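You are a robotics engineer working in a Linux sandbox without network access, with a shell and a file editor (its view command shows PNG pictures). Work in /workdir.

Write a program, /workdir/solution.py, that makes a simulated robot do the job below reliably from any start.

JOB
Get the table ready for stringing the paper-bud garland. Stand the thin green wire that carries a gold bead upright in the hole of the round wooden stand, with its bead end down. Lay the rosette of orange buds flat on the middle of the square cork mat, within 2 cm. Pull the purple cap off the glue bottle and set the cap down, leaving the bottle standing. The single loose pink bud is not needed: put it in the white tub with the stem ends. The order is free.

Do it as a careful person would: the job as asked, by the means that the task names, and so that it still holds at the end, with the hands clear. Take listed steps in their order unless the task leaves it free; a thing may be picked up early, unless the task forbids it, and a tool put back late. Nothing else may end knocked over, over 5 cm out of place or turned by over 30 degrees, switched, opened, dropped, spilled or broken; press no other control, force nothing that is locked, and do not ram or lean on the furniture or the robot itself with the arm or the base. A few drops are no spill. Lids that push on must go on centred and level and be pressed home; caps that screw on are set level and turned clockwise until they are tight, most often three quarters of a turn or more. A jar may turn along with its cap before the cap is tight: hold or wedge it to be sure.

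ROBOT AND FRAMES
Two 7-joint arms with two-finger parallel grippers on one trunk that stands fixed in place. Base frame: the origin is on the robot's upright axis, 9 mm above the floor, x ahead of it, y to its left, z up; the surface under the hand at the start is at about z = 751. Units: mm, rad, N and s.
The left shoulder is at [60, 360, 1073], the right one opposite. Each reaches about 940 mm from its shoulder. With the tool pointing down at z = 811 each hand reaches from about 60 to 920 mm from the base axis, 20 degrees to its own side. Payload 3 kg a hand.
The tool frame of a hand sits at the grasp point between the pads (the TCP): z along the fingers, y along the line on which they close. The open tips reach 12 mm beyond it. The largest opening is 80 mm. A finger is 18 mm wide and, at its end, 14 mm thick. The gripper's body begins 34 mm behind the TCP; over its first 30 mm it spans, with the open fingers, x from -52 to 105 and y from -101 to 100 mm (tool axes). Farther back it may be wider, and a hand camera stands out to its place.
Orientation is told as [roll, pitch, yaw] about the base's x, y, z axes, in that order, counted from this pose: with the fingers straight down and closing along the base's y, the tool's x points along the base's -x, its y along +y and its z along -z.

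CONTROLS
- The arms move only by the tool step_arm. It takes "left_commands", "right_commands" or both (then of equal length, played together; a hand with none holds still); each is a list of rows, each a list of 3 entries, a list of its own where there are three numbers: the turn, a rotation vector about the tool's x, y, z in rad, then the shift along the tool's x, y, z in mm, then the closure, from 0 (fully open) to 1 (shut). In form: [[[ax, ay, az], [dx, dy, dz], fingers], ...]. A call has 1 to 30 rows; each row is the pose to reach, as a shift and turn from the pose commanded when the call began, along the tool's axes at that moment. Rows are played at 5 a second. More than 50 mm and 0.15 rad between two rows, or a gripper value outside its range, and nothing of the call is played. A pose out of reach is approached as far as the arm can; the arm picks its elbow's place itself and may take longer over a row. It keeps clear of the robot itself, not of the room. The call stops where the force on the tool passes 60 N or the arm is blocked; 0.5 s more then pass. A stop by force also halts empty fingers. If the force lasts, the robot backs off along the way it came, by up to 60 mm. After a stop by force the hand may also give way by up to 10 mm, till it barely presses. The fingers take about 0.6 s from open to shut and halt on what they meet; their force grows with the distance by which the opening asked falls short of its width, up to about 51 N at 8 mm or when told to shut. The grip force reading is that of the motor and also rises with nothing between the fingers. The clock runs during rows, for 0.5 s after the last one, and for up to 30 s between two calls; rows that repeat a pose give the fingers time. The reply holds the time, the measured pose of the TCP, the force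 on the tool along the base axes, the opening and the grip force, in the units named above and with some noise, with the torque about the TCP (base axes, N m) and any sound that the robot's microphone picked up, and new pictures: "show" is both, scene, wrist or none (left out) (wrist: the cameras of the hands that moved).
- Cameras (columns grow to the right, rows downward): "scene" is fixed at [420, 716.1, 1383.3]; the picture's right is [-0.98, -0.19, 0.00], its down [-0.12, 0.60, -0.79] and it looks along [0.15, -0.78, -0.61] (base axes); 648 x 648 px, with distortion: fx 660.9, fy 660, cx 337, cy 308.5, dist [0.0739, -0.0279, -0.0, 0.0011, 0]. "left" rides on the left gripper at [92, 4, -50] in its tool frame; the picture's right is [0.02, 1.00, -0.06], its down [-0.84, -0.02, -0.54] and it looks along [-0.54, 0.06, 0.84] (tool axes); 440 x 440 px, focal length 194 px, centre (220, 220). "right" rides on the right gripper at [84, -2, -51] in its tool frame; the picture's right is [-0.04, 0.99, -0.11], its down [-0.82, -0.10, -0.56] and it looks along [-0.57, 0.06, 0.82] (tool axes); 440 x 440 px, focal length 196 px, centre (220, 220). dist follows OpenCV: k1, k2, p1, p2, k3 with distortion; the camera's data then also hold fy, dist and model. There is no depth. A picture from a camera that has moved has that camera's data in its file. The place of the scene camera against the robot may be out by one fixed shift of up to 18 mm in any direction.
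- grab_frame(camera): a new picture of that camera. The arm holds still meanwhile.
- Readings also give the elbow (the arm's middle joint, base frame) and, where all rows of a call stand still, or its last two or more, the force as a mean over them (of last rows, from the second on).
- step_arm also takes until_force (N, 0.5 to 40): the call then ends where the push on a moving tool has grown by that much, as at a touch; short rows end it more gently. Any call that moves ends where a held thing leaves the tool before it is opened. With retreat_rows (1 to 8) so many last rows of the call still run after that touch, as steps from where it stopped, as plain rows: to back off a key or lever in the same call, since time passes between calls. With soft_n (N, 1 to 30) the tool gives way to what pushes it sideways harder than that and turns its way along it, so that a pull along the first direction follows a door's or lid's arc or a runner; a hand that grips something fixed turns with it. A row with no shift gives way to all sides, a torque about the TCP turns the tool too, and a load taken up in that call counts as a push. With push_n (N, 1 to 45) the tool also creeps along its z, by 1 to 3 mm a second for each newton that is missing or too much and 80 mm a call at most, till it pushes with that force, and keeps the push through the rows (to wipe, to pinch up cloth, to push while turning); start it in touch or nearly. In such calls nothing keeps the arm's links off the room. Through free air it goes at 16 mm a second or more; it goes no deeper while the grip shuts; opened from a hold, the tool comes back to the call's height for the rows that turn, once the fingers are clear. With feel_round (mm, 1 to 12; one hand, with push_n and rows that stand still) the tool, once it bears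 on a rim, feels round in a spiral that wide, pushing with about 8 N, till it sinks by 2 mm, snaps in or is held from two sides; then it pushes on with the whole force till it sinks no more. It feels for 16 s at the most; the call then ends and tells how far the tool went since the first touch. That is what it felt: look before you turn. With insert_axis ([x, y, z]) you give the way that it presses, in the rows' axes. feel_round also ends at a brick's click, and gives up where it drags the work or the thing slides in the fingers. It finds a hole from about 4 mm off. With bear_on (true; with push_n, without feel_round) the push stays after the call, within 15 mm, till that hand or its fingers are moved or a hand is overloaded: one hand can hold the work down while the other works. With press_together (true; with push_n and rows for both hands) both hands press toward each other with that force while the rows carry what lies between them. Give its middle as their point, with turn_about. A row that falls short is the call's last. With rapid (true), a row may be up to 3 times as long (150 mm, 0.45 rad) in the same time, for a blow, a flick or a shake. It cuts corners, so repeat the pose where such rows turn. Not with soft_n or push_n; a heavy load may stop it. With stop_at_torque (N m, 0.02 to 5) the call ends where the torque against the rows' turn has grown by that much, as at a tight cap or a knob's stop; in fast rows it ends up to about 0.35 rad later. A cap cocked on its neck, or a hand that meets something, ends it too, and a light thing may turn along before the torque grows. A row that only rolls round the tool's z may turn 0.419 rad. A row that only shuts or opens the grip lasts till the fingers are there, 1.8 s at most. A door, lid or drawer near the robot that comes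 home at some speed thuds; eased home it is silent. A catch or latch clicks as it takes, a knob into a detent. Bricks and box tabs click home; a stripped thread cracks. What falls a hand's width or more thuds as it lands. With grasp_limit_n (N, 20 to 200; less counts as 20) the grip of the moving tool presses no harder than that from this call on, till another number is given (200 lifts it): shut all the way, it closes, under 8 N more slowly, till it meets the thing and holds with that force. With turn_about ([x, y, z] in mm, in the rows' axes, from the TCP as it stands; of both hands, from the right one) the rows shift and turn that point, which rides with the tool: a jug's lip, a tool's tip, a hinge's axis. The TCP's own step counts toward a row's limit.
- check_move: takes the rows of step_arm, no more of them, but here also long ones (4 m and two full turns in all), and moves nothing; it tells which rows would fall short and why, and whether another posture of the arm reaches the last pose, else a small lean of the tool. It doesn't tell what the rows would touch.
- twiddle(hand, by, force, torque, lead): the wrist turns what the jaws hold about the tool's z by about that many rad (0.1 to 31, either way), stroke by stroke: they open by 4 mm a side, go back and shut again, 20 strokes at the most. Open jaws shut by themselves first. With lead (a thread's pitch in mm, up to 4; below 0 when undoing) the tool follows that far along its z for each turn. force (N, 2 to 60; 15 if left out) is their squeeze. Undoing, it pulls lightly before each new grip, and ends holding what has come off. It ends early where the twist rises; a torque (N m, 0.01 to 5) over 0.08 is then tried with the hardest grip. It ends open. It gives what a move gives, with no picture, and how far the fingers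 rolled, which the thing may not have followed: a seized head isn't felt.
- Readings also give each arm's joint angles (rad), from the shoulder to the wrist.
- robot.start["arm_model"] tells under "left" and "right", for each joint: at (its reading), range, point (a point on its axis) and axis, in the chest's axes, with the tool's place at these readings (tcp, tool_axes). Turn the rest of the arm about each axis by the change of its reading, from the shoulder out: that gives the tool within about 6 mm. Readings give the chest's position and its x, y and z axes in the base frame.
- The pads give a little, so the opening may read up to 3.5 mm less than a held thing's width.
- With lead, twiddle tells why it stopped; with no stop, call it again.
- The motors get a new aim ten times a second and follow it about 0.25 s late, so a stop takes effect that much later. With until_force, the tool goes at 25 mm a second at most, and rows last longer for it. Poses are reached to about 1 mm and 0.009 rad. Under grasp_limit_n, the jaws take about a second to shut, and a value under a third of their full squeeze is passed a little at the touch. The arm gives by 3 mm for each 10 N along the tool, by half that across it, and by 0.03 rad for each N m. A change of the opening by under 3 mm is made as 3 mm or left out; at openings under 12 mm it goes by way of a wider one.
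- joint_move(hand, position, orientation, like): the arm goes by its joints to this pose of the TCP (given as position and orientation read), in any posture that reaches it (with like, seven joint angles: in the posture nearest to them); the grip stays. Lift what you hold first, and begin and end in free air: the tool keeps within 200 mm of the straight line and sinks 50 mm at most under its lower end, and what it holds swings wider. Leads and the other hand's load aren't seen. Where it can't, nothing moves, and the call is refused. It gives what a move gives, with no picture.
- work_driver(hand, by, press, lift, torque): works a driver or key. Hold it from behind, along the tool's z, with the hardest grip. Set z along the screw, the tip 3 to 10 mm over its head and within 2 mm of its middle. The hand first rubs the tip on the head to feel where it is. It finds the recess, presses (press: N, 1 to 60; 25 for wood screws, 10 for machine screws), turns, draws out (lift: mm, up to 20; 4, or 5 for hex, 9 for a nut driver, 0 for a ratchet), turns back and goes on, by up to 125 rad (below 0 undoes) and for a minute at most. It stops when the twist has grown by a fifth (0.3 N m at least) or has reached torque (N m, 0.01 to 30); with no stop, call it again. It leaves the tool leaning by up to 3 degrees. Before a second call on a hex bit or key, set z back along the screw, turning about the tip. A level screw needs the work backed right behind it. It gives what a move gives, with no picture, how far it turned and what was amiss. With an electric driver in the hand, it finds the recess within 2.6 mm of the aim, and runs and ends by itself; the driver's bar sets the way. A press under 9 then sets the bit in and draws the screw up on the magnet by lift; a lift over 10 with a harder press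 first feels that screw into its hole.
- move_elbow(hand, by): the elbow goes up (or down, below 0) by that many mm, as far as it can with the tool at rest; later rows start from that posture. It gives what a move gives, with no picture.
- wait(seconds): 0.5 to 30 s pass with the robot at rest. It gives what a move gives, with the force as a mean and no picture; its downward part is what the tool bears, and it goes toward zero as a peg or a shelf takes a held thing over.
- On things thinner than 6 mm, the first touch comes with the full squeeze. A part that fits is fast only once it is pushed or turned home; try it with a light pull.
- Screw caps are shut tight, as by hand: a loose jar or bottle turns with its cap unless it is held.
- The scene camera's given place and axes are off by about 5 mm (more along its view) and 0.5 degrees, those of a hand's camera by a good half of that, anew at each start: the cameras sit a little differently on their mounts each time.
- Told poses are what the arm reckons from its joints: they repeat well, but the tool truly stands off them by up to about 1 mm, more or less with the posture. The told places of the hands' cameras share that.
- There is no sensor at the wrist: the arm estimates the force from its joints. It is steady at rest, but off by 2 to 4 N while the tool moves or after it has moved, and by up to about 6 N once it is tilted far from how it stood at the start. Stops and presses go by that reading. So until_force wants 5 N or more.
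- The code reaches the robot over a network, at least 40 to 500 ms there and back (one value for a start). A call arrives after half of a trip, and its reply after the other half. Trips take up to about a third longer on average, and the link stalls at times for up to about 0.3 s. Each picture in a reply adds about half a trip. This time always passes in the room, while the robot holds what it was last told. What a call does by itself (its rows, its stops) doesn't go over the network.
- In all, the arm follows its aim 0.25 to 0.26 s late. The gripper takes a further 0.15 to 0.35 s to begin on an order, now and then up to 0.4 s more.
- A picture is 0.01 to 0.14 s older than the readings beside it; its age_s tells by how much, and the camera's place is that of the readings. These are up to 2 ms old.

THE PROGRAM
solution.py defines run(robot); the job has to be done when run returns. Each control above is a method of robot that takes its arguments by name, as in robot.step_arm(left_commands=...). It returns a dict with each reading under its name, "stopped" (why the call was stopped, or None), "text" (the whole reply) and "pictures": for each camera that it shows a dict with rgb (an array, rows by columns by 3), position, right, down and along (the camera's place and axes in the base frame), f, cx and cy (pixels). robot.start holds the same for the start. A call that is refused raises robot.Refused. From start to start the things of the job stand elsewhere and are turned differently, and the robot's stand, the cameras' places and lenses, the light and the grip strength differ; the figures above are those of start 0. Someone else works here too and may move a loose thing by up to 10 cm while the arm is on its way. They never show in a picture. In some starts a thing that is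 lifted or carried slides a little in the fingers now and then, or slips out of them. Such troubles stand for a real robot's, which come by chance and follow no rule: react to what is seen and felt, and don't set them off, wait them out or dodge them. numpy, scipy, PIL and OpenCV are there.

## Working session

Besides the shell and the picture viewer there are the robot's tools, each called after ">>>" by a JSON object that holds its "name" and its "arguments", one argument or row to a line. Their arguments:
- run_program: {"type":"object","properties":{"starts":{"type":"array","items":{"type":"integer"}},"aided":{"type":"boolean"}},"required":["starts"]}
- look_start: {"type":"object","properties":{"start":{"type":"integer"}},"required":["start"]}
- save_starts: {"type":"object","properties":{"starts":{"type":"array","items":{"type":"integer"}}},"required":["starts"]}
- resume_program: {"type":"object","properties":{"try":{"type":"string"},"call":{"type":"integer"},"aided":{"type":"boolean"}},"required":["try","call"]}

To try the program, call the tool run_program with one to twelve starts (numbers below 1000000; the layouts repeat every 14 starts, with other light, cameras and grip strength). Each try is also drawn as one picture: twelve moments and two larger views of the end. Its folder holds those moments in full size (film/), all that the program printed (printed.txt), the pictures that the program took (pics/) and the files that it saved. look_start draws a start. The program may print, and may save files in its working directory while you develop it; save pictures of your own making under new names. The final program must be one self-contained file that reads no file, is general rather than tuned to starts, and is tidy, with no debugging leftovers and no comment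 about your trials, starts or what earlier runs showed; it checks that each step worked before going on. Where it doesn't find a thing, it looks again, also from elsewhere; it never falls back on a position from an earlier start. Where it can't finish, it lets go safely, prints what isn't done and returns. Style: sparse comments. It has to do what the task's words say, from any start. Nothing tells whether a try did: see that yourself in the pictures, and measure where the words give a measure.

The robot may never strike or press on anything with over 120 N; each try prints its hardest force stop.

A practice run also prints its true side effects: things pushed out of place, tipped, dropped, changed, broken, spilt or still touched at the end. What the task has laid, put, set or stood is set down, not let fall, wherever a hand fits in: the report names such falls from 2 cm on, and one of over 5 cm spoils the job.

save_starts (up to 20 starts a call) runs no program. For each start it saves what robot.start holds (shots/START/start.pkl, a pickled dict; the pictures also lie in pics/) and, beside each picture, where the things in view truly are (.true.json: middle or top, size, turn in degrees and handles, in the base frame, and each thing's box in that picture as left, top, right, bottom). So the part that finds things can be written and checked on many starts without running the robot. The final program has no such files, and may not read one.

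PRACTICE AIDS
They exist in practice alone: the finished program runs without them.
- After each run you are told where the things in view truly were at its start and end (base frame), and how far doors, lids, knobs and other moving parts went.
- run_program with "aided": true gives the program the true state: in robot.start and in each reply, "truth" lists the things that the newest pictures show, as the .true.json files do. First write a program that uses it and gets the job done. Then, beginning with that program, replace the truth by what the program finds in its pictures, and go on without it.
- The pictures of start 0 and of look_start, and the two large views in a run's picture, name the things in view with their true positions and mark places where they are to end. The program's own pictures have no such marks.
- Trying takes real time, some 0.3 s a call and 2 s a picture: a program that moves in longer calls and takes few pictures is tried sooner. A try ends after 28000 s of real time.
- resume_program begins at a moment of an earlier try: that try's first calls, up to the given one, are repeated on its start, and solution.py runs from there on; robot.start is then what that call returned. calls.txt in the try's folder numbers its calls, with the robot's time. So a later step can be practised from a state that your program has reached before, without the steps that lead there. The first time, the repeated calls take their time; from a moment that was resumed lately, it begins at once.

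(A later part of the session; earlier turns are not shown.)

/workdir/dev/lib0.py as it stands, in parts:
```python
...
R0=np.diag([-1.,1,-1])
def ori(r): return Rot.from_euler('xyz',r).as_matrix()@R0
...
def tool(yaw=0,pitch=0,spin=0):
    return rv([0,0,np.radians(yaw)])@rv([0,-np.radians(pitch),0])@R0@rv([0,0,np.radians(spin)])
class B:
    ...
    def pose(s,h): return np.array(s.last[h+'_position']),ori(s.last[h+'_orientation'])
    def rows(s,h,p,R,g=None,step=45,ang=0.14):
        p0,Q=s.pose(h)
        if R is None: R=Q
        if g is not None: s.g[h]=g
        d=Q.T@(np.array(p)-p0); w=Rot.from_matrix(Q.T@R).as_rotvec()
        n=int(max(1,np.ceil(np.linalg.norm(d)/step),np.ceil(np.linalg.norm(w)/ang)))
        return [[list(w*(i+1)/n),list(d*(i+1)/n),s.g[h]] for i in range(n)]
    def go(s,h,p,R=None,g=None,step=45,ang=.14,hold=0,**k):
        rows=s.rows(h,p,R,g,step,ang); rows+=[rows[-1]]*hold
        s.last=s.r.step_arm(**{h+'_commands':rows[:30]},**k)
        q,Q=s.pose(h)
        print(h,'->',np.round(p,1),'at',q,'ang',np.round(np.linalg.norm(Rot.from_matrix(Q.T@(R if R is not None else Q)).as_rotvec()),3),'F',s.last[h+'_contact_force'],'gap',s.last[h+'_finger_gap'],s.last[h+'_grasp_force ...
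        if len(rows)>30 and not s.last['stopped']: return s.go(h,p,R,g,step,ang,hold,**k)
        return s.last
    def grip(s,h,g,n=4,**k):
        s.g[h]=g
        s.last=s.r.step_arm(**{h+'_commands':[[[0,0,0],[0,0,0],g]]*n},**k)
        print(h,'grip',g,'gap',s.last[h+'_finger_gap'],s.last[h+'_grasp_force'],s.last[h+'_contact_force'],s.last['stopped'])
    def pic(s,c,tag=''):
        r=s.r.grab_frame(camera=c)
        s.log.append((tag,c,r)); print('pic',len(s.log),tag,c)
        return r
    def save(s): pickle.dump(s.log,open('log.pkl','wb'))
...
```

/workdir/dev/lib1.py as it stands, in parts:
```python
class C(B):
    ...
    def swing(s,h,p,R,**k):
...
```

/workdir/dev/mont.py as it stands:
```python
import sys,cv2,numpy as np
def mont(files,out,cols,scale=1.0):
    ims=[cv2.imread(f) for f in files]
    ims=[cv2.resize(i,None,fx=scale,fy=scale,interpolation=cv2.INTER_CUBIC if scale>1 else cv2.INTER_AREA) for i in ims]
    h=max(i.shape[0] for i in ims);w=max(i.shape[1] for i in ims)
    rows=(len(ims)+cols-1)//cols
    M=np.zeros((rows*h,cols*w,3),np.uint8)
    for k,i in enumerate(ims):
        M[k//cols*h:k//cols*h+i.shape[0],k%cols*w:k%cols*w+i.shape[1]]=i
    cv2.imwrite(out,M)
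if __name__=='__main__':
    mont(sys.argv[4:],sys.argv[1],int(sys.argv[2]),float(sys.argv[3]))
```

View /workdir/view/a.png

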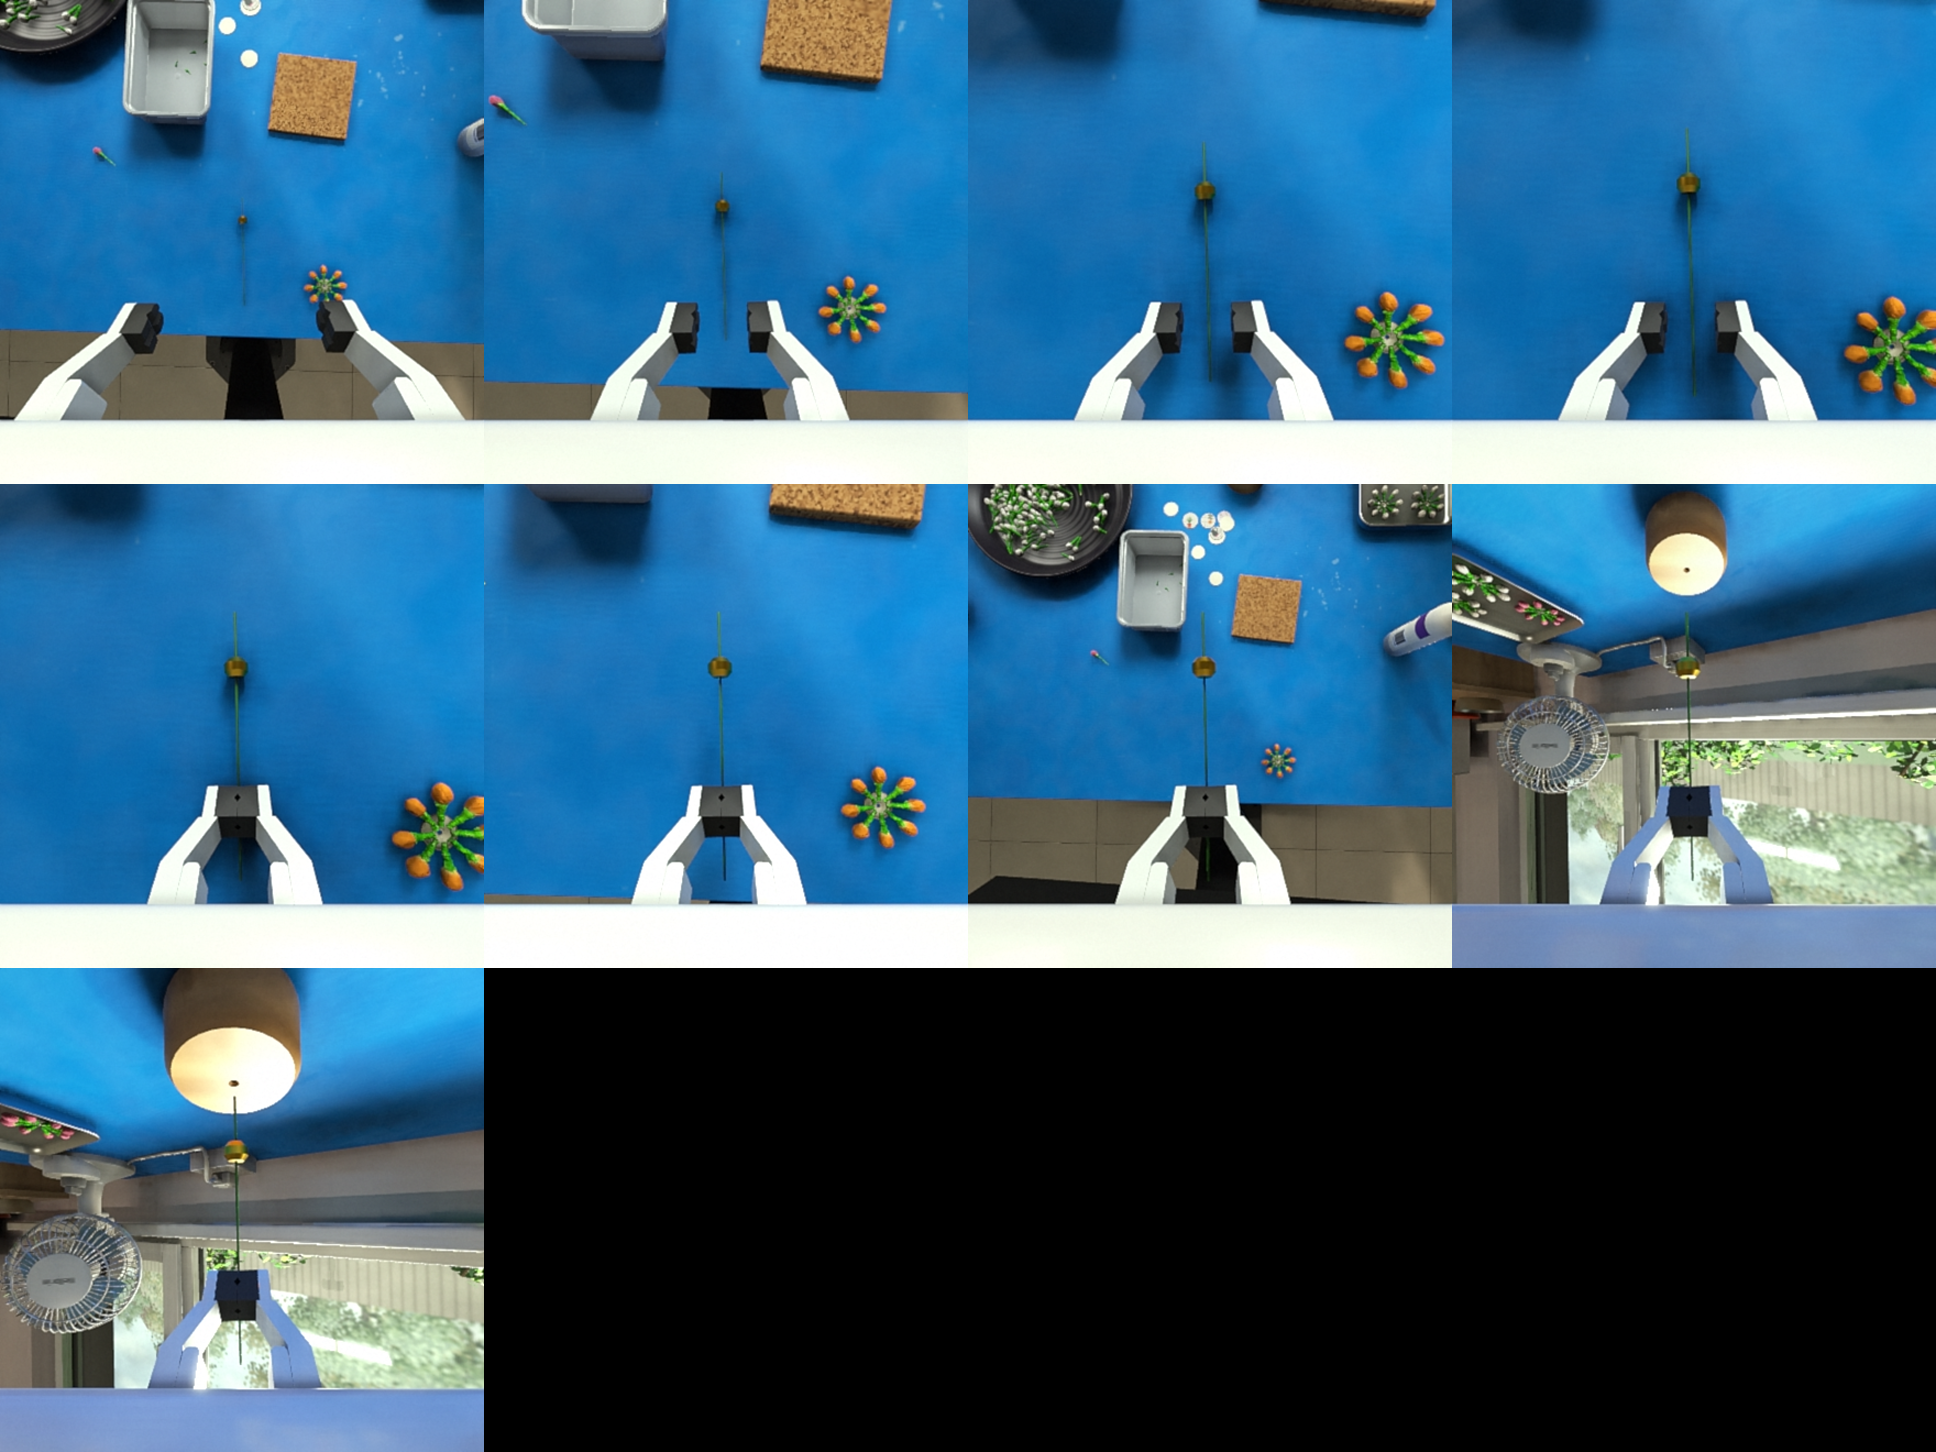

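```bash
cd /workdir; tail -3 runs/003_start4/calls.txt; cat dev/lib0.py - > solution.py <<'E'
def run(robot):
    print(list(robot.start.keys()))
    h='left'; last=robot.wait(seconds=.5)
    def P(r):
        R=ori(r[h+'_orientation']); p=np.array(r[h+'_position']); return p,R
    p0,R0_=P(last)
    def show(tag,r):
        p,R=P(r); print(tag,np.round(R0_.T@(p-p0),1),np.round(Rot.from_matrix(R0_.T@R).as_rotvec()*1000),r[h+'_contact_force'])
    for i in range(3): show('wait',robot.wait(seconds=1))
    for i in range(3): show('zero',robot.step_arm(left_commands=[[[0,0,0],[0,0,0],1]]))
    c=np.zeros(3)
    for n in(1,4):
      for d in([0,1,0],[0,-1,0],[0,.4,0],[0,-.4,0],[-1,0,0],[1,0,0],[0,0,-.5],[0,0,.5],[-5,0,-3],[5,0,3]):
        c+=d
        show(f'{n} cmd {np.round(c,1)}',robot.step_arm(left_commands=[[[0,0,0],d,1]]*n))
        show('      wait',robot.wait(seconds=1))
E
```

```text
36 41.8 s step_arm
37 42.6 s step_arm
38 42.8 s check_move
```

>>> {"name": "resume_program", "arguments": {
  "try": "003_start4",
  "call": 37
}}

```text
start 4: the program ran to its end; ended at 107 s after 47 calls; force stops 0; side effects: garland wire is still touched; picture: runs/004_start4/film.png
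truly, at the start (base frame, mm): garland wire middle [486.0, 52.0, 770.0], turned -86.0 degrees; wire stand middle [915.0, 20.0, 780.0], turned -117.0 degrees; bud rosette middle [449.0, -54.0, 770.0], turned 6.0 degrees; cork mat top [690.0, -24.0, 772.0], turned -98.0 degrees; glue bottle middle [643.0, -230.0, 828.0], turned 83.0 degrees; dyed paper bud middle [601.0, 242.0, 769.0], turned -126.0 degrees; white tub middle [713.0, 152.0, 782.0], turned -90.0 degrees; glue cap middle [643.0, -230.0, 882.0], turned 83.0 degrees; awl middle [661.0, -370.0, 774.0], turned -88.0 degrees; bud rosette middle [864.0, -265.0, 774.0], turned -71.0 degrees; bud rosette middle [860.0, -199.0, 774.0], turned -88.0 degrees; cork mat middle [690.0, -24.0, 769.0], turned -95.0 degrees; medium-stemmed paper bud middle [762.0, 302.0, 774.0], turned 62.0 degrees; steel tray middle [891.0, -231.0, 773.0], turned -88.0 degrees; long-stemmed paper bud middle [782.0, 287.0, 774.0], turned -12.0 degrees; medium-stemmed paper bud middle [786.0, 294.0, 774.0], turned -32.0 degrees
truly, at the end (base frame, mm): garland wire middle [912.0, 23.0, 875.0], turned 68.0 degrees; wire stand middle [915.0, 20.0, 780.0], turned -117.0 degrees; bud rosette middle [449.0, -54.0, 770.0], turned 6.0 degrees; cork mat top [690.0, -24.0, 772.0], turned -98.0 degrees; glue bottle middle [643.0, -230.0, 828.0], turned 83.0 degrees; dyed paper bud middle [601.0, 242.0, 769.0], turned -126.0 degrees; white tub middle [713.0, 152.0, 782.0], turned -90.0 degrees; printed card disc middle [840.0, 51.0, 767.0], turned -77.0 degrees; white card disc middle [830.0, 46.0, 767.0], turned -97.0 degrees; printed card disc middle [834.0, 77.0, 767.0], turned -71.0 degrees; printed card disc middle [814.0, 62.0, 767.0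], turned -43.0 degrees; printed card disc middle [834.0, 106.0, 767.0], turned -88.0 degrees; white card disc middle [852.0, 139.0, 767.0], turned -102.0 degrees; white card disc middle [782.0, 90.0, 767.0], turned -88.0 degrees; white card disc middle [740.0, 59.0, 767.0], turned -71.0 degrees; cork mat middle [690.0, -24.0, 769.0], turned -95.0 degrees
[3.2, -0.5, 0.0]
wait [0. 0. 0.] [0. 0. 0.] [3.0, -0.3, -0.1]
zero [0. 0. 0.] [0. 0. 0.] [3.1, -0.4, -0.1]
zero [0. 0. 0.] [0. 0. 0.] [2.9, -0.4, -0.3]
zero [0. 0. 0.] [0. 0. 0.] [3.0, -0.4, -0.3]
1 cmd [0. 1. 0.] [0. 0. 0.] [0. 0. 0.] [3.1, -0.2, -0.1]
      wait [0. 0. 0.] [0. 0. 0.] [3.1, -0.5, -0.2]
1 cmd [0. 0. 0.] [0. 0. 0.] [0. 0. 0.] [2.9, -0.5, -0.2]
      wait [0. 0. 0.] [0. 0. 0.] [3.1, -0.4, -0.1]
1 cmd [0.  0.4 0. ] [0. 0. 0.] [0. 0. 0.] [3.2, -0.3, 0.0]
      wait [0. 0. 0.] [0. 0. 0.] [3.0, -0.6, -0.2]
1 cmd [0. 0. 0.] [0. 0. 0.] [0. 0. 0.] [3.1, -0.4, -0.1]
      wait [0. 0. 0.] [0. 0. 0.] [3.1, -0.6, -0.1]
1 cmd [-1.  0.  0.] [-1.  -0.  -0.5] [ 0. -2. -0.] [3.2, -0.1, 0.1]
      wait [-0.6 -0.1 -0.3] [0. 0. 0.] [3.4, -0.1, 0.1]
1 cmd [0. 0. 0.] [0.4 0.  0.4] [0. 0. 0.] [3.6, 0.3, 0.1]
      wait [0.2 0.  0.2] [0. 0. 0.] [3.6, 0.2, 0.1]
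1 cmd [ 0.   0.  -0.5] [0.2 0.  0.2] [0. 0. 0.] [3.5, 0.1, 0.1]
      wait [0.2 0.  0.2] [0. 0. 0.] [3.5, 0.2, 0.1]
1 cmd [0. 0. 0.] [0.2 0.  0.2] [0. 0. 0.] [3.5, 0.3, 0.2]
      wait [0.2 0.  0.2] [0. 0. 0.] [3.6, 0.3, 0.0]
1 cmd [-5.  0. -3.] [-4.8  0.  -3.3] [ 0. -2. -0.] [2.6, 1.7, 0.6]
      wait [-4.6  0.1 -3.2] [0. 0. 0.] [2.6, 1.3, 0.4]
1 cmd [0. 0. 0.] [0.3 0.  0.6] [0. 0. 0.] [2.7, 1.1, 0.3]
      wait [0.1 0.  0.5] [0. 0. 0.] [2.6, 1.1, 0.4]
4 cmd [0. 1. 0.] [ 0.6  0.6 -0.3] [0. 0. 0.] [2.0, 0.8, -0.1]
      wait [ 0.6  0.6 -0.3] [0. 0. 0.] [1.9, 0.9, -0.1]
4 cmd [0. 0. 0.] [ 0.1 -0.1  0.4] [0. 0. 0.] [2.0, 0.5, 0.3]
      wait [ 0.1 -0.1  0.4] [0. 0. 0.] [2.0, 0.6, 0.2]
4 cmd [0.  0.4 0. ] [ 0.1 -0.1  0.4] [0. 0. 0.] [2.0, 0.3, 0.4]
      wait [ 0.1 -0.1  0.4] [0. 0. 0.] [1.9, 0.4, 0.3]
4 cmd [0. 0. 0.] [ 0.1 -0.1  0.4] [0. 0. 0.] [1.9, 0.5, 0.1]
      wait [ 0.1 -0.1  0.4] [0. 0. 0.] [2.1, 0.4, 0.2]
4 cmd [-1.  0.  0.] [-0.8  0.2 -0.3] [0. 0. 0.] [2.1, 1.0, -0.3]
      wait [-0.8  0.2 -0.3] [0. 0. 0.] [2.2, 1.2, -0.1]
4 cmd [0. 0. 0.] [ 0.  -0.1  0.5] [0. 0. 0.] [2.6, 1.1, 0.0]
      wait [ 0.  -0.1  0.5] [0. 0. 0.] [2.6, 1.0, 0.1]
4 cmd [ 0.   0.  -0.5] [ 0.  -0.1  0.5] [0. 0. 0.] [2.2, 0.8, -0.1]
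      wait [ 0.  -0.1  0.5] [0. 0. 0.] [2.3, 0.8, 0.1]
4 cmd [0. 0. 0.] [ 0.  -0.1  0.5] [0. 0. 0.] [2.4, 0.9, 0.1]
      wait [ 0.  -0.1  0.5] [0. 0. 0.] [2.4, 0.6, 0.0]
4 cmd [-5.  0. -3.] [-4.8  0.  -3. ] [0. 0. 0.] [2.9, 1.1, -0.1]
      wait [-4.8  0.1 -2.9] [0. 0. 0.] [3.1, 1.3, -0.2]
4 cmd [0. 0. 0.] [ 0.   0.1 -0. ] [0. 0. 0.] [2.6, 1.6, 0.0]
      wait [0. 0. 0.] [0. 0. 0.] [2.7, 1.6, -0.1]
```

```bash
cd /workdir; R=$(ls -d runs/* | tail -1); cat $R/printed.txt | cut -c1-220 | head -20
```

```text
['stopped', 'text', 't', 'left_position', 'left_orientation', 'left_contact_force', 'left_moment', 'left_finger_gap', 'left_grasp_force', 'left_joint angles', 'left_elbow', 'right_position', 'right_orientation', 'right_c
wait [0. 0. 0.] [0. 0. 0.] [3.1, -0.5, -0.1]
wait [0. 0. 0.] [0. 0. 0.] [3.2, -0.5, 0.0]
wait [0. 0. 0.] [0. 0. 0.] [3.0, -0.3, -0.1]
zero [0. 0. 0.] [0. 0. 0.] [3.1, -0.4, -0.1]
zero [0. 0. 0.] [0. 0. 0.] [2.9, -0.4, -0.3]
zero [0. 0. 0.] [0. 0. 0.] [3.0, -0.4, -0.3]
1 cmd [0. 1. 0.] [0. 0. 0.] [0. 0. 0.] [3.1, -0.2, -0.1]
      wait [0. 0. 0.] [0. 0. 0.] [3.1, -0.5, -0.2]
1 cmd [0. 0. 0.] [0. 0. 0.] [0. 0. 0.] [2.9, -0.5, -0.2]
      wait [0. 0. 0.] [0. 0. 0.] [3.1, -0.4, -0.1]
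1 cmd [0.  0.4 0. ] [0. 0. 0.] [0. 0. 0.] [3.2, -0.3, 0.0]
      wait [0. 0. 0.] [0. 0. 0.] [3.0, -0.6, -0.2]
1 cmd [0. 0. 0.] [0. 0. 0.] [0. 0. 0.] [3.1, -0.4, -0.1]
      wait [0. 0. 0.] [0. 0. 0.] [3.1, -0.6, -0.1]
1 cmd [-1.  0.  0.] [-1.  -0.  -0.5] [ 0. -2. -0.] [3.2, -0.1, 0.1]
      wait [-0.6 -0.1 -0.3] [0. 0. 0.] [3.4, -0.1, 0.1]
1 cmd [0. 0. 0.] [0.4 0.  0.4] [0. 0. 0.] [3.6, 0.3, 0.1]
      wait [0.2 0.  0.2] [0. 0. 0.] [3.6, 0.2, 0.1]
1 cmd [ 0.   0.  -0.5] [0.2 0.  0.2] [0. 0. 0.] [3.5, 0.1, 0.1]
```

```bash
cd /workdir; cat dev/lib0.py dev/kin.py dev/lib1.py - > solution.py <<'E'
def run(robot):
    b=C(robot); z=768
    B_=np.array([612,-124,z+0.])
    Rh=tool(-75,85,180); ph=B_+[0,0,60]-Rh[:,2]*3
    Rp=tool(105,25,0); pp=B_+[0,0,118]-Rp[:,2]*4
    b.go('right',[560,-380,z+300],tool())
    b.swing('left',ph-Rh[:,2]*70+[0,0,150],Rh); b.pic('left')
    b.go('left',ph-Rh[:,2]*70,Rh); b.pic('left'); b.pic('scene')
    b.go('left',ph,Rh,step=15,until_force=8); b.pic('left')
    b.grip('left',1,n=8,grasp_limit_n=30); b.pic('left')
    b.swing('right',pp-Rp[:,2]*110,Rp); b.pic('right'); b.pic('scene')
    b.grip('right',.6)
    b.go('right',pp-Rp[:,2]*40,Rp); b.pic('right')
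    b.go('right',pp,Rp,step=8,until_force=8); b.pic('right'); b.pic('left'); b.pic('scene')
    b.grip('right',1,n=8,grasp_limit_n=30); b.pic('right')
    up=Rp.T@[0,0,1]
    for i in range(10):
        r=b.last=robot.step_arm(right_commands=[[[0,0,0],list(up*(1.5 if i<7 else 6)),1]]*2)
        print(i,r['right_position'],r['right_contact_force'],r['right_finger_gap'],r['left_position'],r['left_contact_force'],r['left_finger_gap'],r['stopped'],[l for l in r['text'].split('\n') if 'sound' in l or 'hear' in l])
    b.pic('right'); b.pic('left'); b.pic('scene')
    b.go('right',b.pose('right')[0]+[0,-60,40],Rp); b.pic('right')
    b.grip('left',0); b.go('left',ph-Rh[:,2]*70,Rh); b.pic('left')
    b.save()
E

```

```text
(no output)
```

>>> {"name": "run_program", "arguments": {
  "starts": [10]
}}

```text
start 10: the program ran to its end; ended at 61 s after 43 calls; force stops 0; side effects: glue/cap is still touched; picture: runs/005_start10/film.png
truly, at the start (base frame, mm): garland wire middle [479.0, 90.0, 772.0], turned -83.0 degrees; wire stand middle [938.0, 143.0, 782.0], turned 125.0 degrees; bud rosette middle [586.0, 7.0, 772.0], turned 89.0 degrees; cork mat top [687.0, 11.0, 774.0], turned -99.0 degrees; glue bottle middle [612.0, -124.0, 830.0], turned -11.0 degrees; dyed paper bud middle [568.0, 226.0, 771.0], turned 120.0 degrees; white tub middle [709.0, 190.0, 784.0], turned -74.0 degrees; glue cap middle [612.0, -124.0, 884.0], turned -11.0 degrees; awl middle [657.0, -317.0, 775.0], turned -86.0 degrees; cork mat middle [687.0, 11.0, 771.0], turned -96.0 degrees; medium-stemmed paper bud middle [735.0, 359.0, 776.0], turned 64.0 degrees; long-stemmed paper bud middle [756.0, 344.0, 775.0], turned -11.0 degrees; medium-stemmed paper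 bud middle [759.0, 350.0, 776.0], turned -30.0 degrees; medium-stemmed paper bud middle [748.0, 405.0, 776.0], turned -66.0 degrees; medium-stemmed paper bud middle [742.0, 431.0, 776.0], turned -36.0 degrees; short-stemmed paper bud middle [781.0, 307.0, 776.0], turned -104.0 degrees
truly, at the end (base frame, mm): wire stand middle [938.0, 143.0, 782.0], turned 125.0 degrees; bud rosette middle [586.0, 7.0, 772.0], turned 89.0 degrees; cork mat top [687.0, 11.0, 774.0], turned -99.0 degrees; glue bottle middle [612.0, -124.0, 830.0], turned -11.0 degrees; dyed paper bud middle [568.0, 226.0, 771.0], turned 120.0 degrees; white tub middle [709.0, 190.0, 784.0], turned -74.0 degrees; glue cap middle [612.0, -185.0, 953.0], turned -12.0 degrees; cork mat middle [687.0, 11.0, 771.0], turned -96.0 degrees; awl middle [657.0, -317.0, 775.0], turned -86.0 degrees; printed card disc middle [761.0, 88.0, 768.0], turned -69.0 degrees; white card disc middle [784.0, 105.0, 768.0], turned -80.0 degrees; white card disc middle [766.0, 137.0, 769.0], turned -86.0 degrees; white card disc middle [770.0, 138.0, 770.0], turned -86.0 degrees; white card disc middle [762.0, 147.0, 768.0], turned -86.0 degrees; bud rosette middle [850.0, -139.0, 776.0], turned -86.0 degrees; printed card disc middle [792.0, 136.0, 768.0], turned -90.0 degrees
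7.8] ang 0.007 F [-0.1, 3.1, 0.0] gap 80.1 0.1 stop None q [0.305, 0.881, 0.298, 1.751, 2.168, 0.969, 0.29]
pic 4  left
left grip 1 gap 37.6 26.1 [-0.5, 2.7, -0.2] None
pic 5  left
  ik [ 0.22  0.25  0.    1.98  0.52  1.   -1.92] 0.0
  path rows 16 min z 989.0
  swing at [ 624.9 -170.9  989.1] want [ 624.5 -170.5  989.3] None [ 0.134  0.251  0.086  1.979  0.504  0.995 -1.913] 25.1
right -> [ 624.5 -170.5  989.3] at [ 624.9 -170.9  989.4] ang 0.006 F [1.3, 0.6, -0.9] gap 80.1 0.0 stop None q [0.138, 0.248, 0.084, 1.981, 0.497, 0.99, -1.902]
pic 6  right
pic 7  scene
right grip 0.6 gap 32.3 0.1 [1.3, 0.6, -0.9] None
right -> [ 616.8 -142.   925.9] at [ 616.9 -141.7  926.3] ang 0.004 F [0.8, 0.5, 1.1] gap 32.3 0.1 stop None q [0.164, 0.347, 0.122, 2.019, 0.545, 0.848, -1.932]
pic 8  right
right -> [ 612.4 -125.6  889.6] at [ 612.  -125.1  889.2] ang 0.004 F [0.9, -1.1, 1.0] gap 32.3 0.0 stop None q [0.18, 0.414, 0.145, 2.028, 0.567, 0.764, -1.946]
pic 9  right
pic 10  left
pic 11  scene
right grip 1 gap 9.9 27.1 [1.6, -0.6, 0.9] None
pic 12  right
0 [612.3, -125.2, 889.8] [2.3, -1.1, -2.9] 9.9 [610.5, -120.7, 828.7] [-2.4, 3.1, 2.7] 37.6 None []
1 [612.6, -124.9, 890.5] [2.5, -1.6, -4.4] 9.9 [610.7, -120.6, 828.9] [-2.5, 3.3, 4.3] 37.6 None []
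2 [612.1, -125.3, 894.0] [2.0, -0.4, -0.3] 9.9 [610.8, -120.4, 827.6] [-1.1, 1.7, 1.8] 37.6 None ['heard: pop']
3 [612.0, -125.4, 895.5] [2.0, -0.3, -0.9] 9.9 [610.8, -120.4, 827.6] [-1.1, 1.5, 1.9] 37.6 None []
4 [612.2, -125.4, 896.5] [1.6, -0.1, -0.3] 9.9 [610.8, -120.4, 827.6] [-1.1, 1.5, 1.9] 37.6 None []
5 [612.1, -125.5, 898.0] [1.5, -0.1, -0.5] 9.9 [610.8, -120.4, 827.6] [-1.0, 1.4, 1.9] 37.6 None []
6 [612.3, -125.4, 900.3] [1.5, 0.1, -0.2] 9.9 [610.8, -120.4, 827.6] [-1.0, 1.5, 1.8] 37.6 None []
7 [611.8, -125.3, 905.5] [2.0, 0.3, -0.9] 9.9 [610.8, -120.4, 827.6] [-1.1, 1.4, 1.9] 37.6 None []
8 [611.7, -125.3, 911.8] [2.2, 0.5, -0.5] 9.9 [610.8, -120.4, 827.6] [-1.2, 1.4, 2.1] 37.6 None []
9 [612.0, -126.0, 917.9] [2.1, 0.6, 0.0] 9.9 [610.8, -120.4, 827.6] [-1.1, 1.5, 1.9] 37.6 None []
pic 13  right
pic 14  left
pic 15  scene
right -> [ 612.  -186.   957.9] at [ 612.  -185.3  957.7] ang 0.007 F [1.2, -0.2, -1.0] gap 9.9 27.0 stop None q [0.101, 0.253, 0.105, 2.063, 0.529, 0.922, -1.976]
pic 16  right
left grip 0 gap 79.4 0.0 [-0.2, 2.2, 0.4] None
left -> [593.2 -53.8 834.4] at [593.3 -54.8 834.5] ang 0.006 F [0.3, 1.6, 0.3] gap 79.4 0.1 stop None q [0.223, 0.768, 0.26, 1.953, 2.124, 1.087, 0.267]
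pic 17  left
```

```bash
cd /workdir; R=$(ls -d runs/* | tail -1); cat $R/printed.txt | cut -c1-200 | grep -v ^pic | head -24;  python3 dev/mont.py view/a.png 5 .9 $(ls $R/pics/*{left,right}.png | grep -v 000_ ); python3 dev/mont.py view/b.png 2 1.4 $(ls $R/pics/*scene.png | grep -v 000_ )
```

```text
right -> [ 560 -380 1068] at [ 559.5 -379.5 1068.1] ang 0.004 F [-0.6, 0.2, 0.7] gap 80.1 0.1 stop None q [0.063, -0.138, -0.099, 2.236, -0.012, 1.04, -0.031]
  ik [0.48 0.39 0.01 2.09 2.16 1.07 0.53] 0.0
  path rows 19 min z 984.0
  swing at [587.8 -45.1 991.6] want [588.1 -45.9 991.3] None [0.201 0.382 0.29  2.094 2.004 0.988 0.478] 6.4
  swing at [593.7 -54.7 984.6] want [593.2 -53.8 984.4] None [0.202 0.419 0.307 2.077 2.103 0.988 0.482] 7.5
left -> [593.2 -53.8 984.4] at [593.3 -53.8 983.9] ang 0.005 F [-0.5, 2.1, -0.4] gap 80.1 0.0 stop None q [0.202, 0.415, 0.307, 2.084, 2.114, 0.984, 0.475]
left -> [593.2 -53.8 834.4] at [592.6 -53.8 834.7] ang 0.006 F [-0.2, 2.1, -0.2] gap 80.1 0.1 stop None q [0.211, 0.77, 0.271, 1.958, 2.128, 1.087, 0.257]
left -> [ 611.2 -121.1  828.3] at [ 610.4 -120.9  827.8] ang 0.007 F [-0.1, 3.1, 0.0] gap 80.1 0.1 stop None q [0.305, 0.881, 0.298, 1.751, 2.168, 0.969, 0.29]
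left grip 1 gap 37.6 26.1 [-0.5, 2.7, -0.2] None
  ik [ 0.22  0.25  0.    1.98  0.52  1.   -1.92] 0.0
  path rows 16 min z 989.0
  swing at [ 624.9 -170.9  989.1] want [ 624.5 -170.5  989.3] None [ 0.134  0.251  0.086  1.979  0.504  0.995 -1.913] 25.1
right -> [ 624.5 -170.5  989.3] at [ 624.9 -170.9  989.4] ang 0.006 F [1.3, 0.6, -0.9] gap 80.1 0.0 stop None q [0.138, 0.248, 0.084, 1.981, 0.497, 0.99, -1.902]
right grip 0.6 gap 32.3 0.1 [1.3, 0.6, -0.9] None
right -> [ 616.8 -142.   925.9] at [ 616.9 -141.7  926.3] ang 0.004 F [0.8, 0.5, 1.1] gap 32.3 0.1 stop None q [0.164, 0.347, 0.122, 2.019, 0.545, 0.848, -1.932]
right -> [ 612.4 -125.6  889.6] at [ 612.  -125.1  889.2] ang 0.004 F [0.9, -1.1, 1.0] gap 32.3 0.0 stop None q [0.18, 0.414, 0.145, 2.028, 0.567, 0.764, -1.946]
right grip 1 gap 9.9 27.1 [1.6, -0.6, 0.9] None
0 [612.3, -125.2, 889.8] [2.3, -1.1, -2.9] 9.9 [610.5, -120.7, 828.7] [-2.4, 3.1, 2.7] 37.6 None []
1 [612.6, -124.9, 890.5] [2.5, -1.6, -4.4] 9.9 [610.7, -120.6, 828.9] [-2.5, 3.3, 4.3] 37.6 None []
2 [612.1, -125.3, 894.0] [2.0, -0.4, -0.3] 9.9 [610.8, -120.4, 827.6] [-1.1, 1.7, 1.8] 37.6 None ['heard: pop']
3 [612.0, -125.4, 895.5] [2.0, -0.3, -0.9] 9.9 [610.8, -120.4, 827.6] [-1.1, 1.5, 1.9] 37.6 None []
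4 [612.2, -125.4, 896.5] [1.6, -0.1, -0.3] 9.9 [610.8, -120.4, 827.6] [-1.1, 1.5, 1.9] 37.6 None []
5 [612.1, -125.5, 898.0] [1.5, -0.1, -0.5] 9.9 [610.8, -120.4, 827.6] [-1.0, 1.4, 1.9] 37.6 None []
6 [612.3, -125.4, 900.3] [1.5, 0.1, -0.2] 9.9 [610.8, -120.4, 827.6] [-1.0, 1.5, 1.8] 37.6 None []
```

View /workdir/view/a.png

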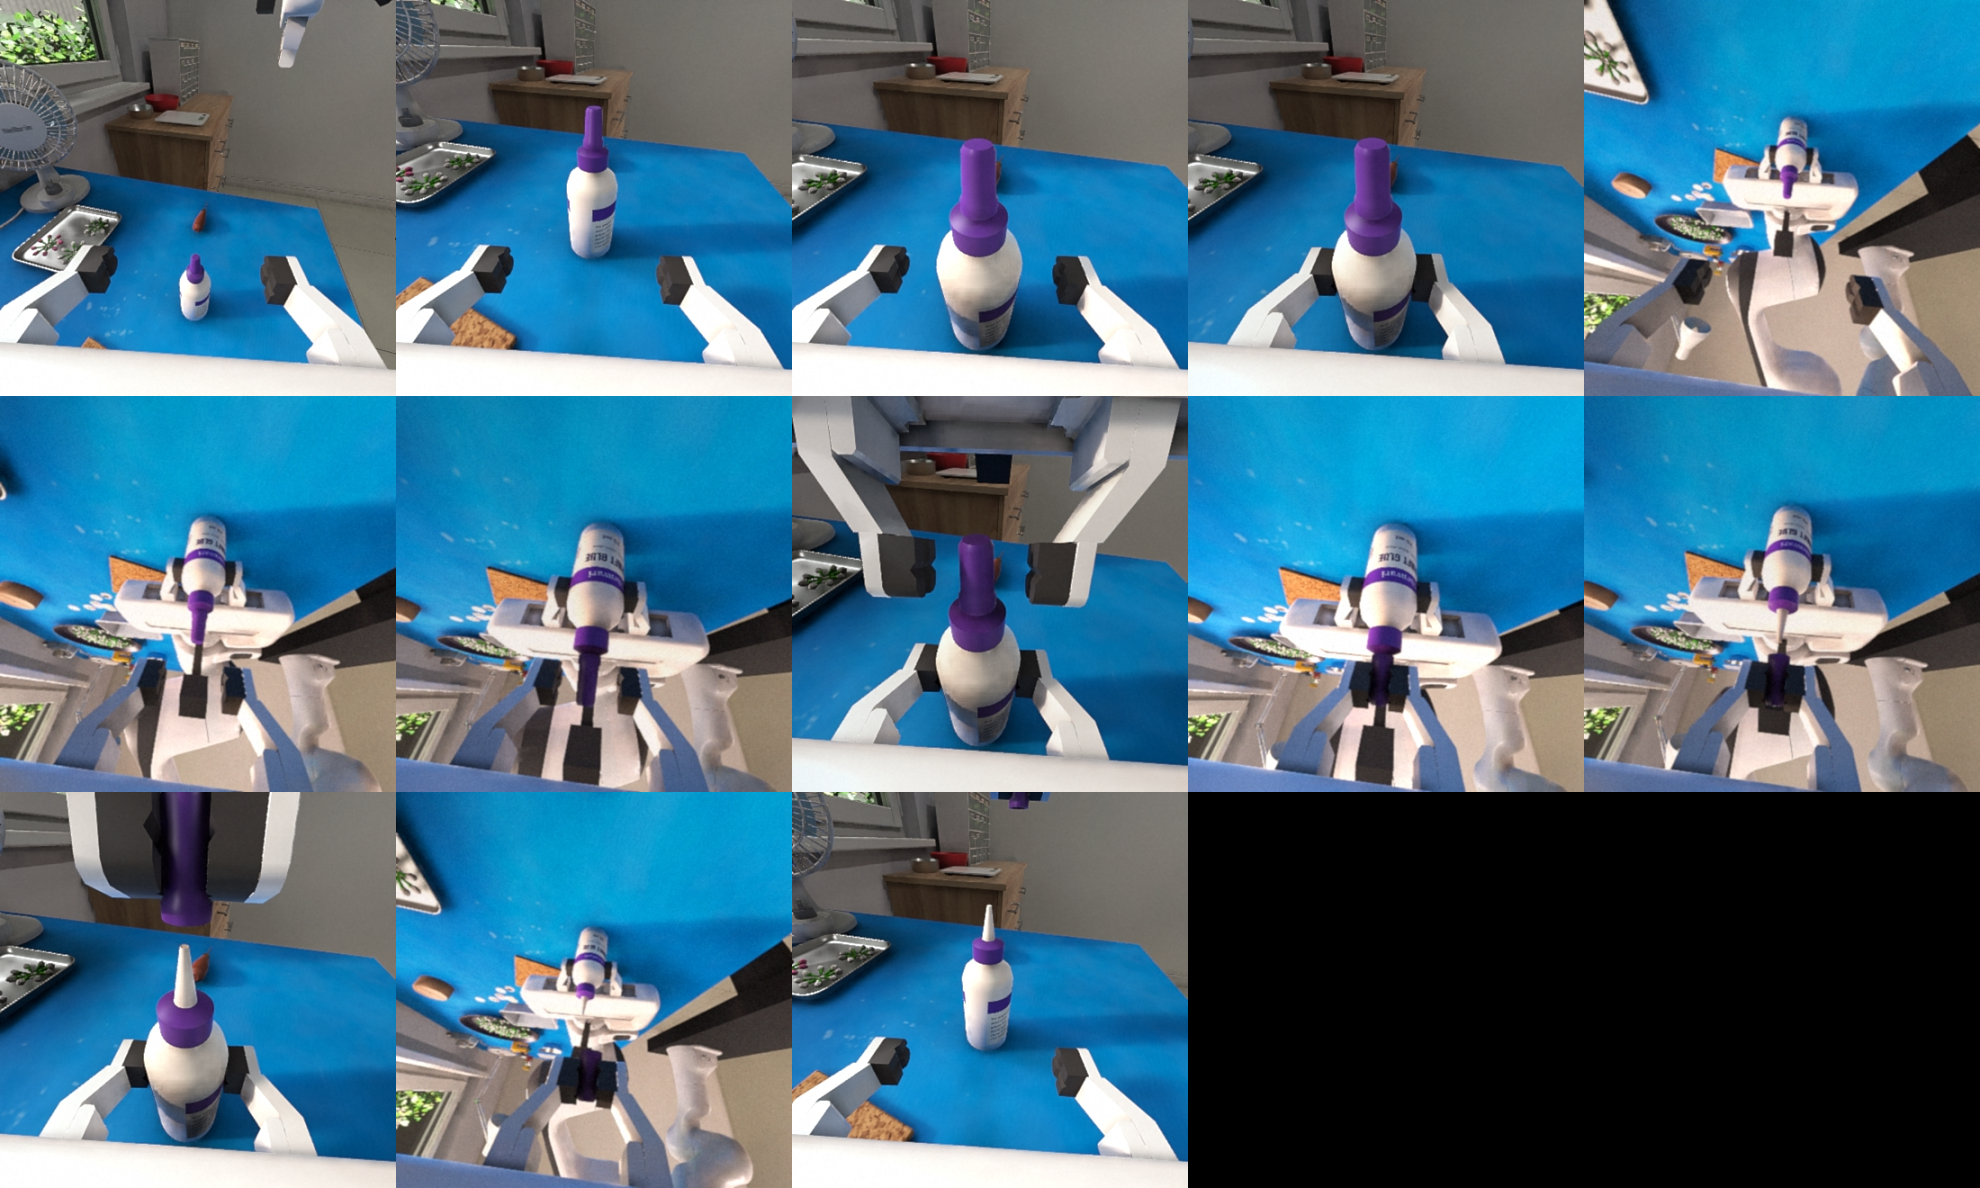

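View /workdir/view/b.png

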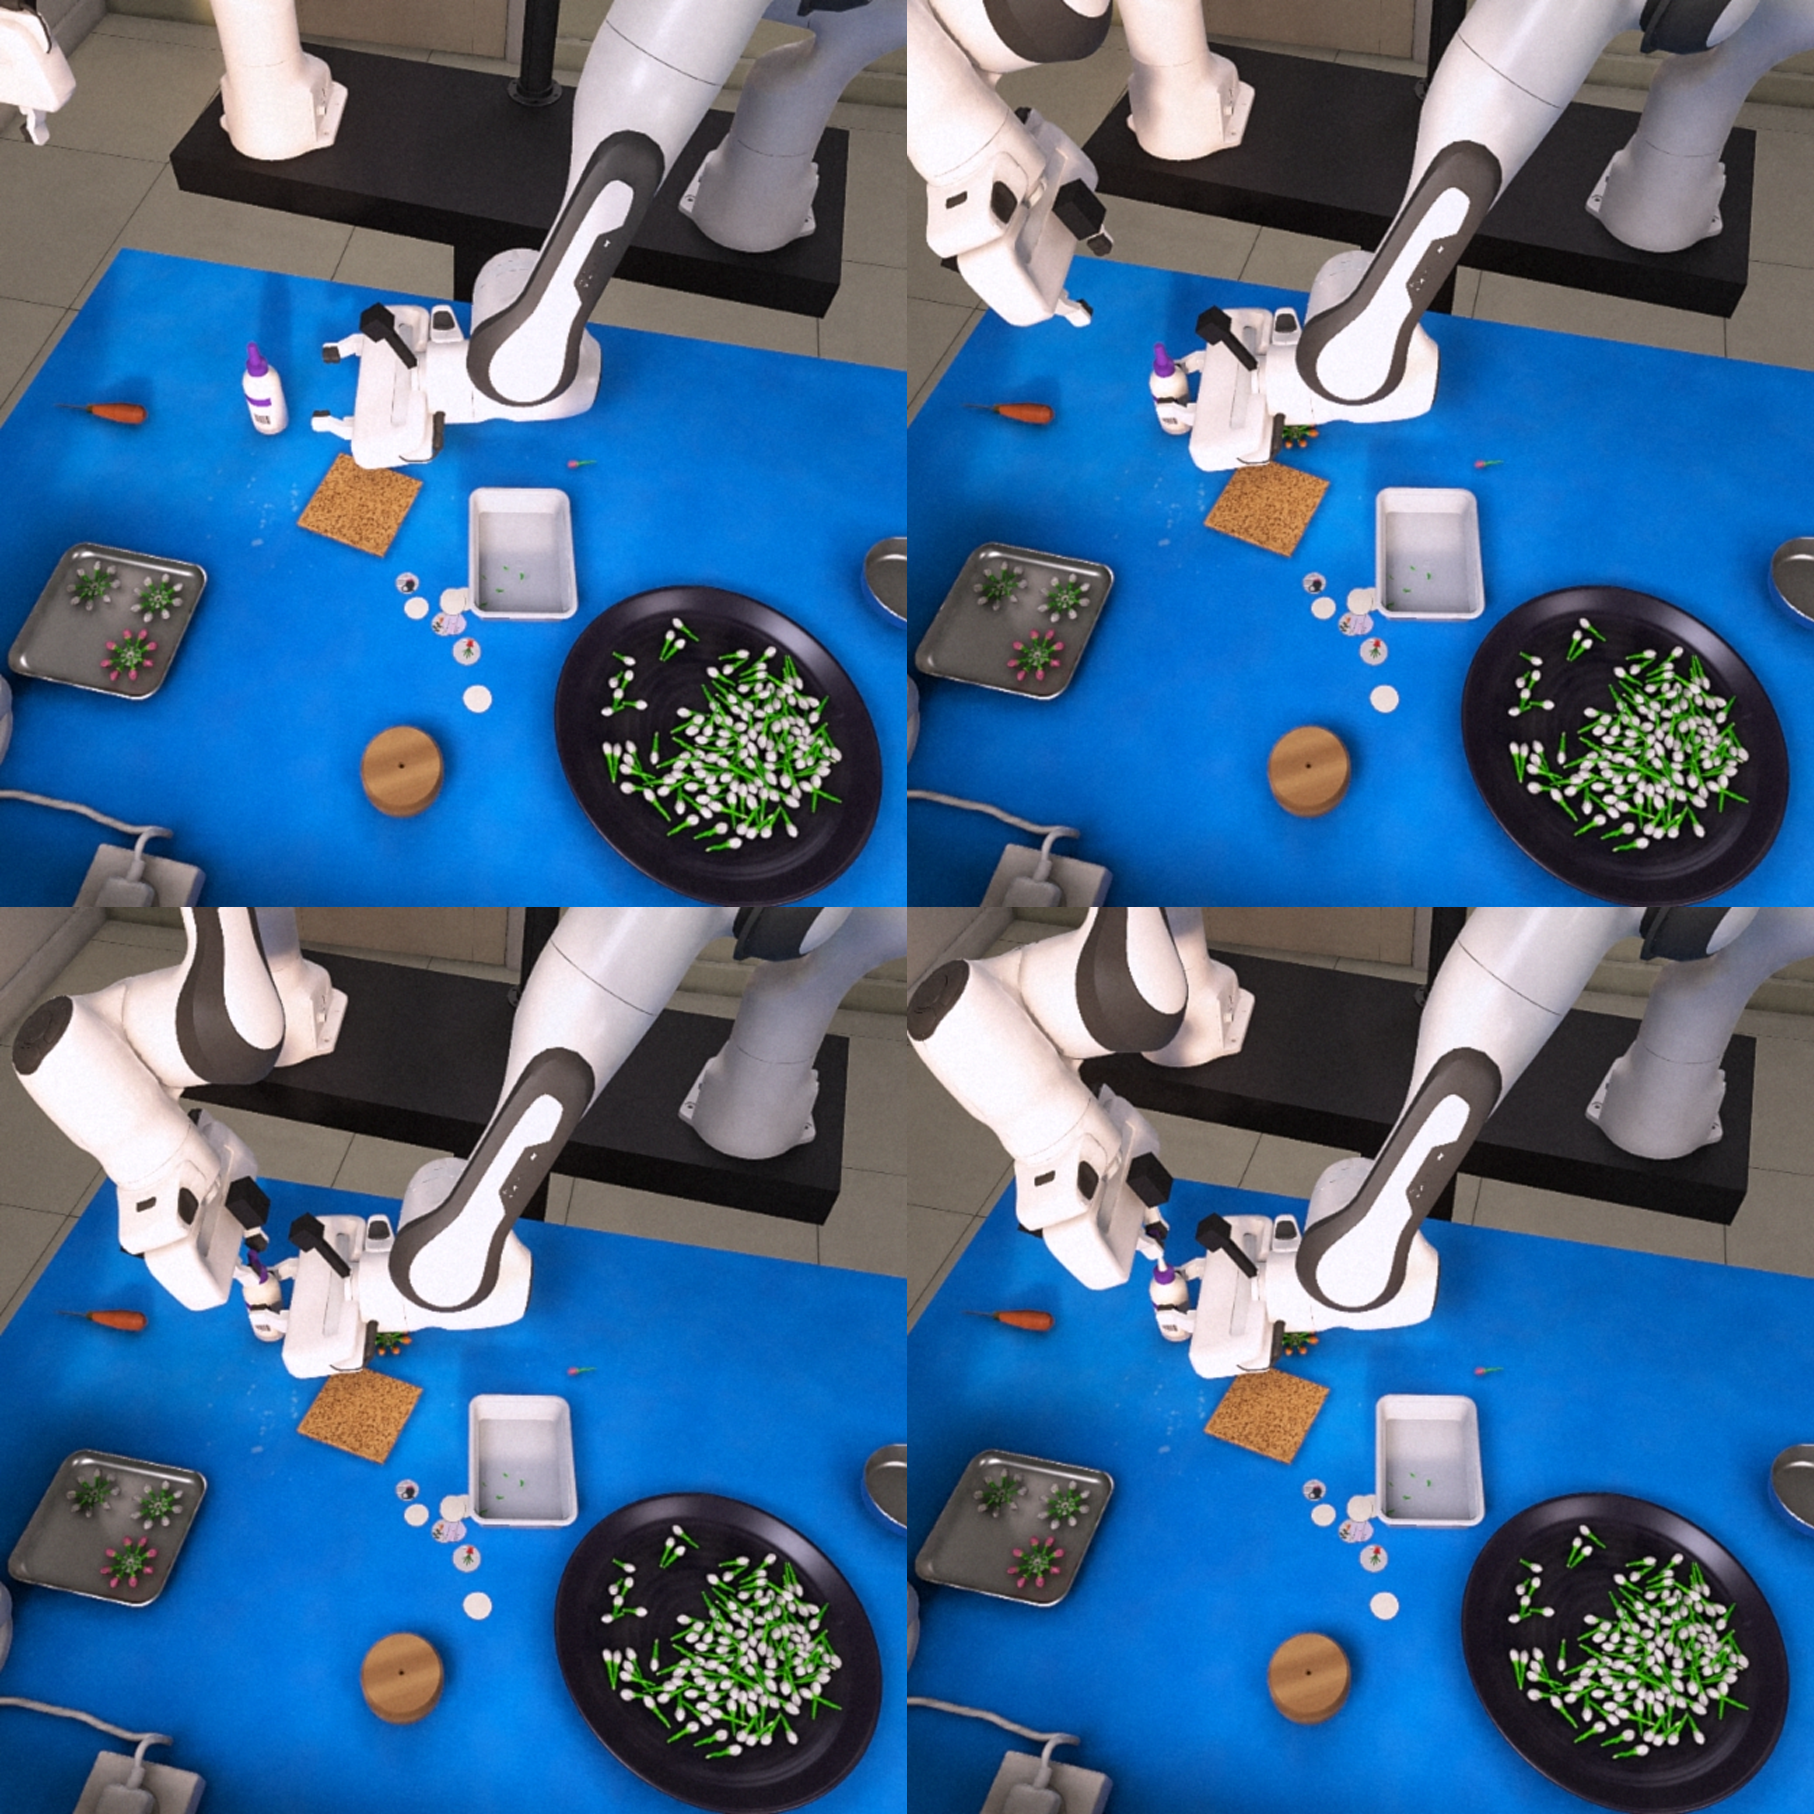

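```bash
cd /workdir
cat dev/lib0.py - > dev/t2.py <<'E'
st=pickle.load(open('shots/0/start.pkl','rb')); p=st['pictures']['scene']
K=np.array([[p['f'],0,p['cx']],[0,p['fy'],p['cy']],[0,0,1]]); A=np.array([p['right'],p['down'],p['along']])
def bp(u,v,y):
    n=cv2.undistortPoints(np.array([[[u,v]]],float),K,p['dist']).ravel(); d=np.r_[n,1]@A
    X=p['position']+d*(y-p['position'][1])/d[1]; return np.round(R0.T@(X-st['left_position']))
for uv in[(455,106),(481,127),(460,163),(436,146),(447,127),(372,90),(440,125)]: print(uv,bp(*uv,257+12))
print('tip',bp(317,254,253+50))
E
python3 dev/t2.py
cat dev/lib0.py - > solution.py <<'E'
def run(robot):
    b=B(robot); out=[]
    def both(l,r,show):
        a=b.rows('left',*l); c=b.rows('right',*r); n=max(len(a),len(c))+1
        b.last=robot.step_arm(left_commands=a+[a[-1]]*(n-len(a)),right_commands=c+[c[-1]]*(n-len(c)),show=show)
        out.append(b.last)
    out.append(robot.start)
    both(([520,190,1030],tool(0,-20)),([520,-190,1030],tool(0,-20)),'wrist')
    both(([720,170,1110],tool(0,-5)),([720,-170,1110],tool(0,-5)),'wrist')
    both(([400,430,1080],tool()),([400,-430,1080],tool()),'both')
    pickle.dump(out,open('log.pkl','wb'))
E
```

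```text
(455, 106) [  88.   16. -103.]
(481, 127) [107.  16. -90.]
(460, 163) [ 96.  16. -62.]
(436, 146) [ 78.  16. -74.]
(447, 127) [ 84.  16. -88.]
(372, 90) [  31.   16. -110.]
(440, 125) [ 79.  16. -89.]
tip [-2. 50.  5.]
```

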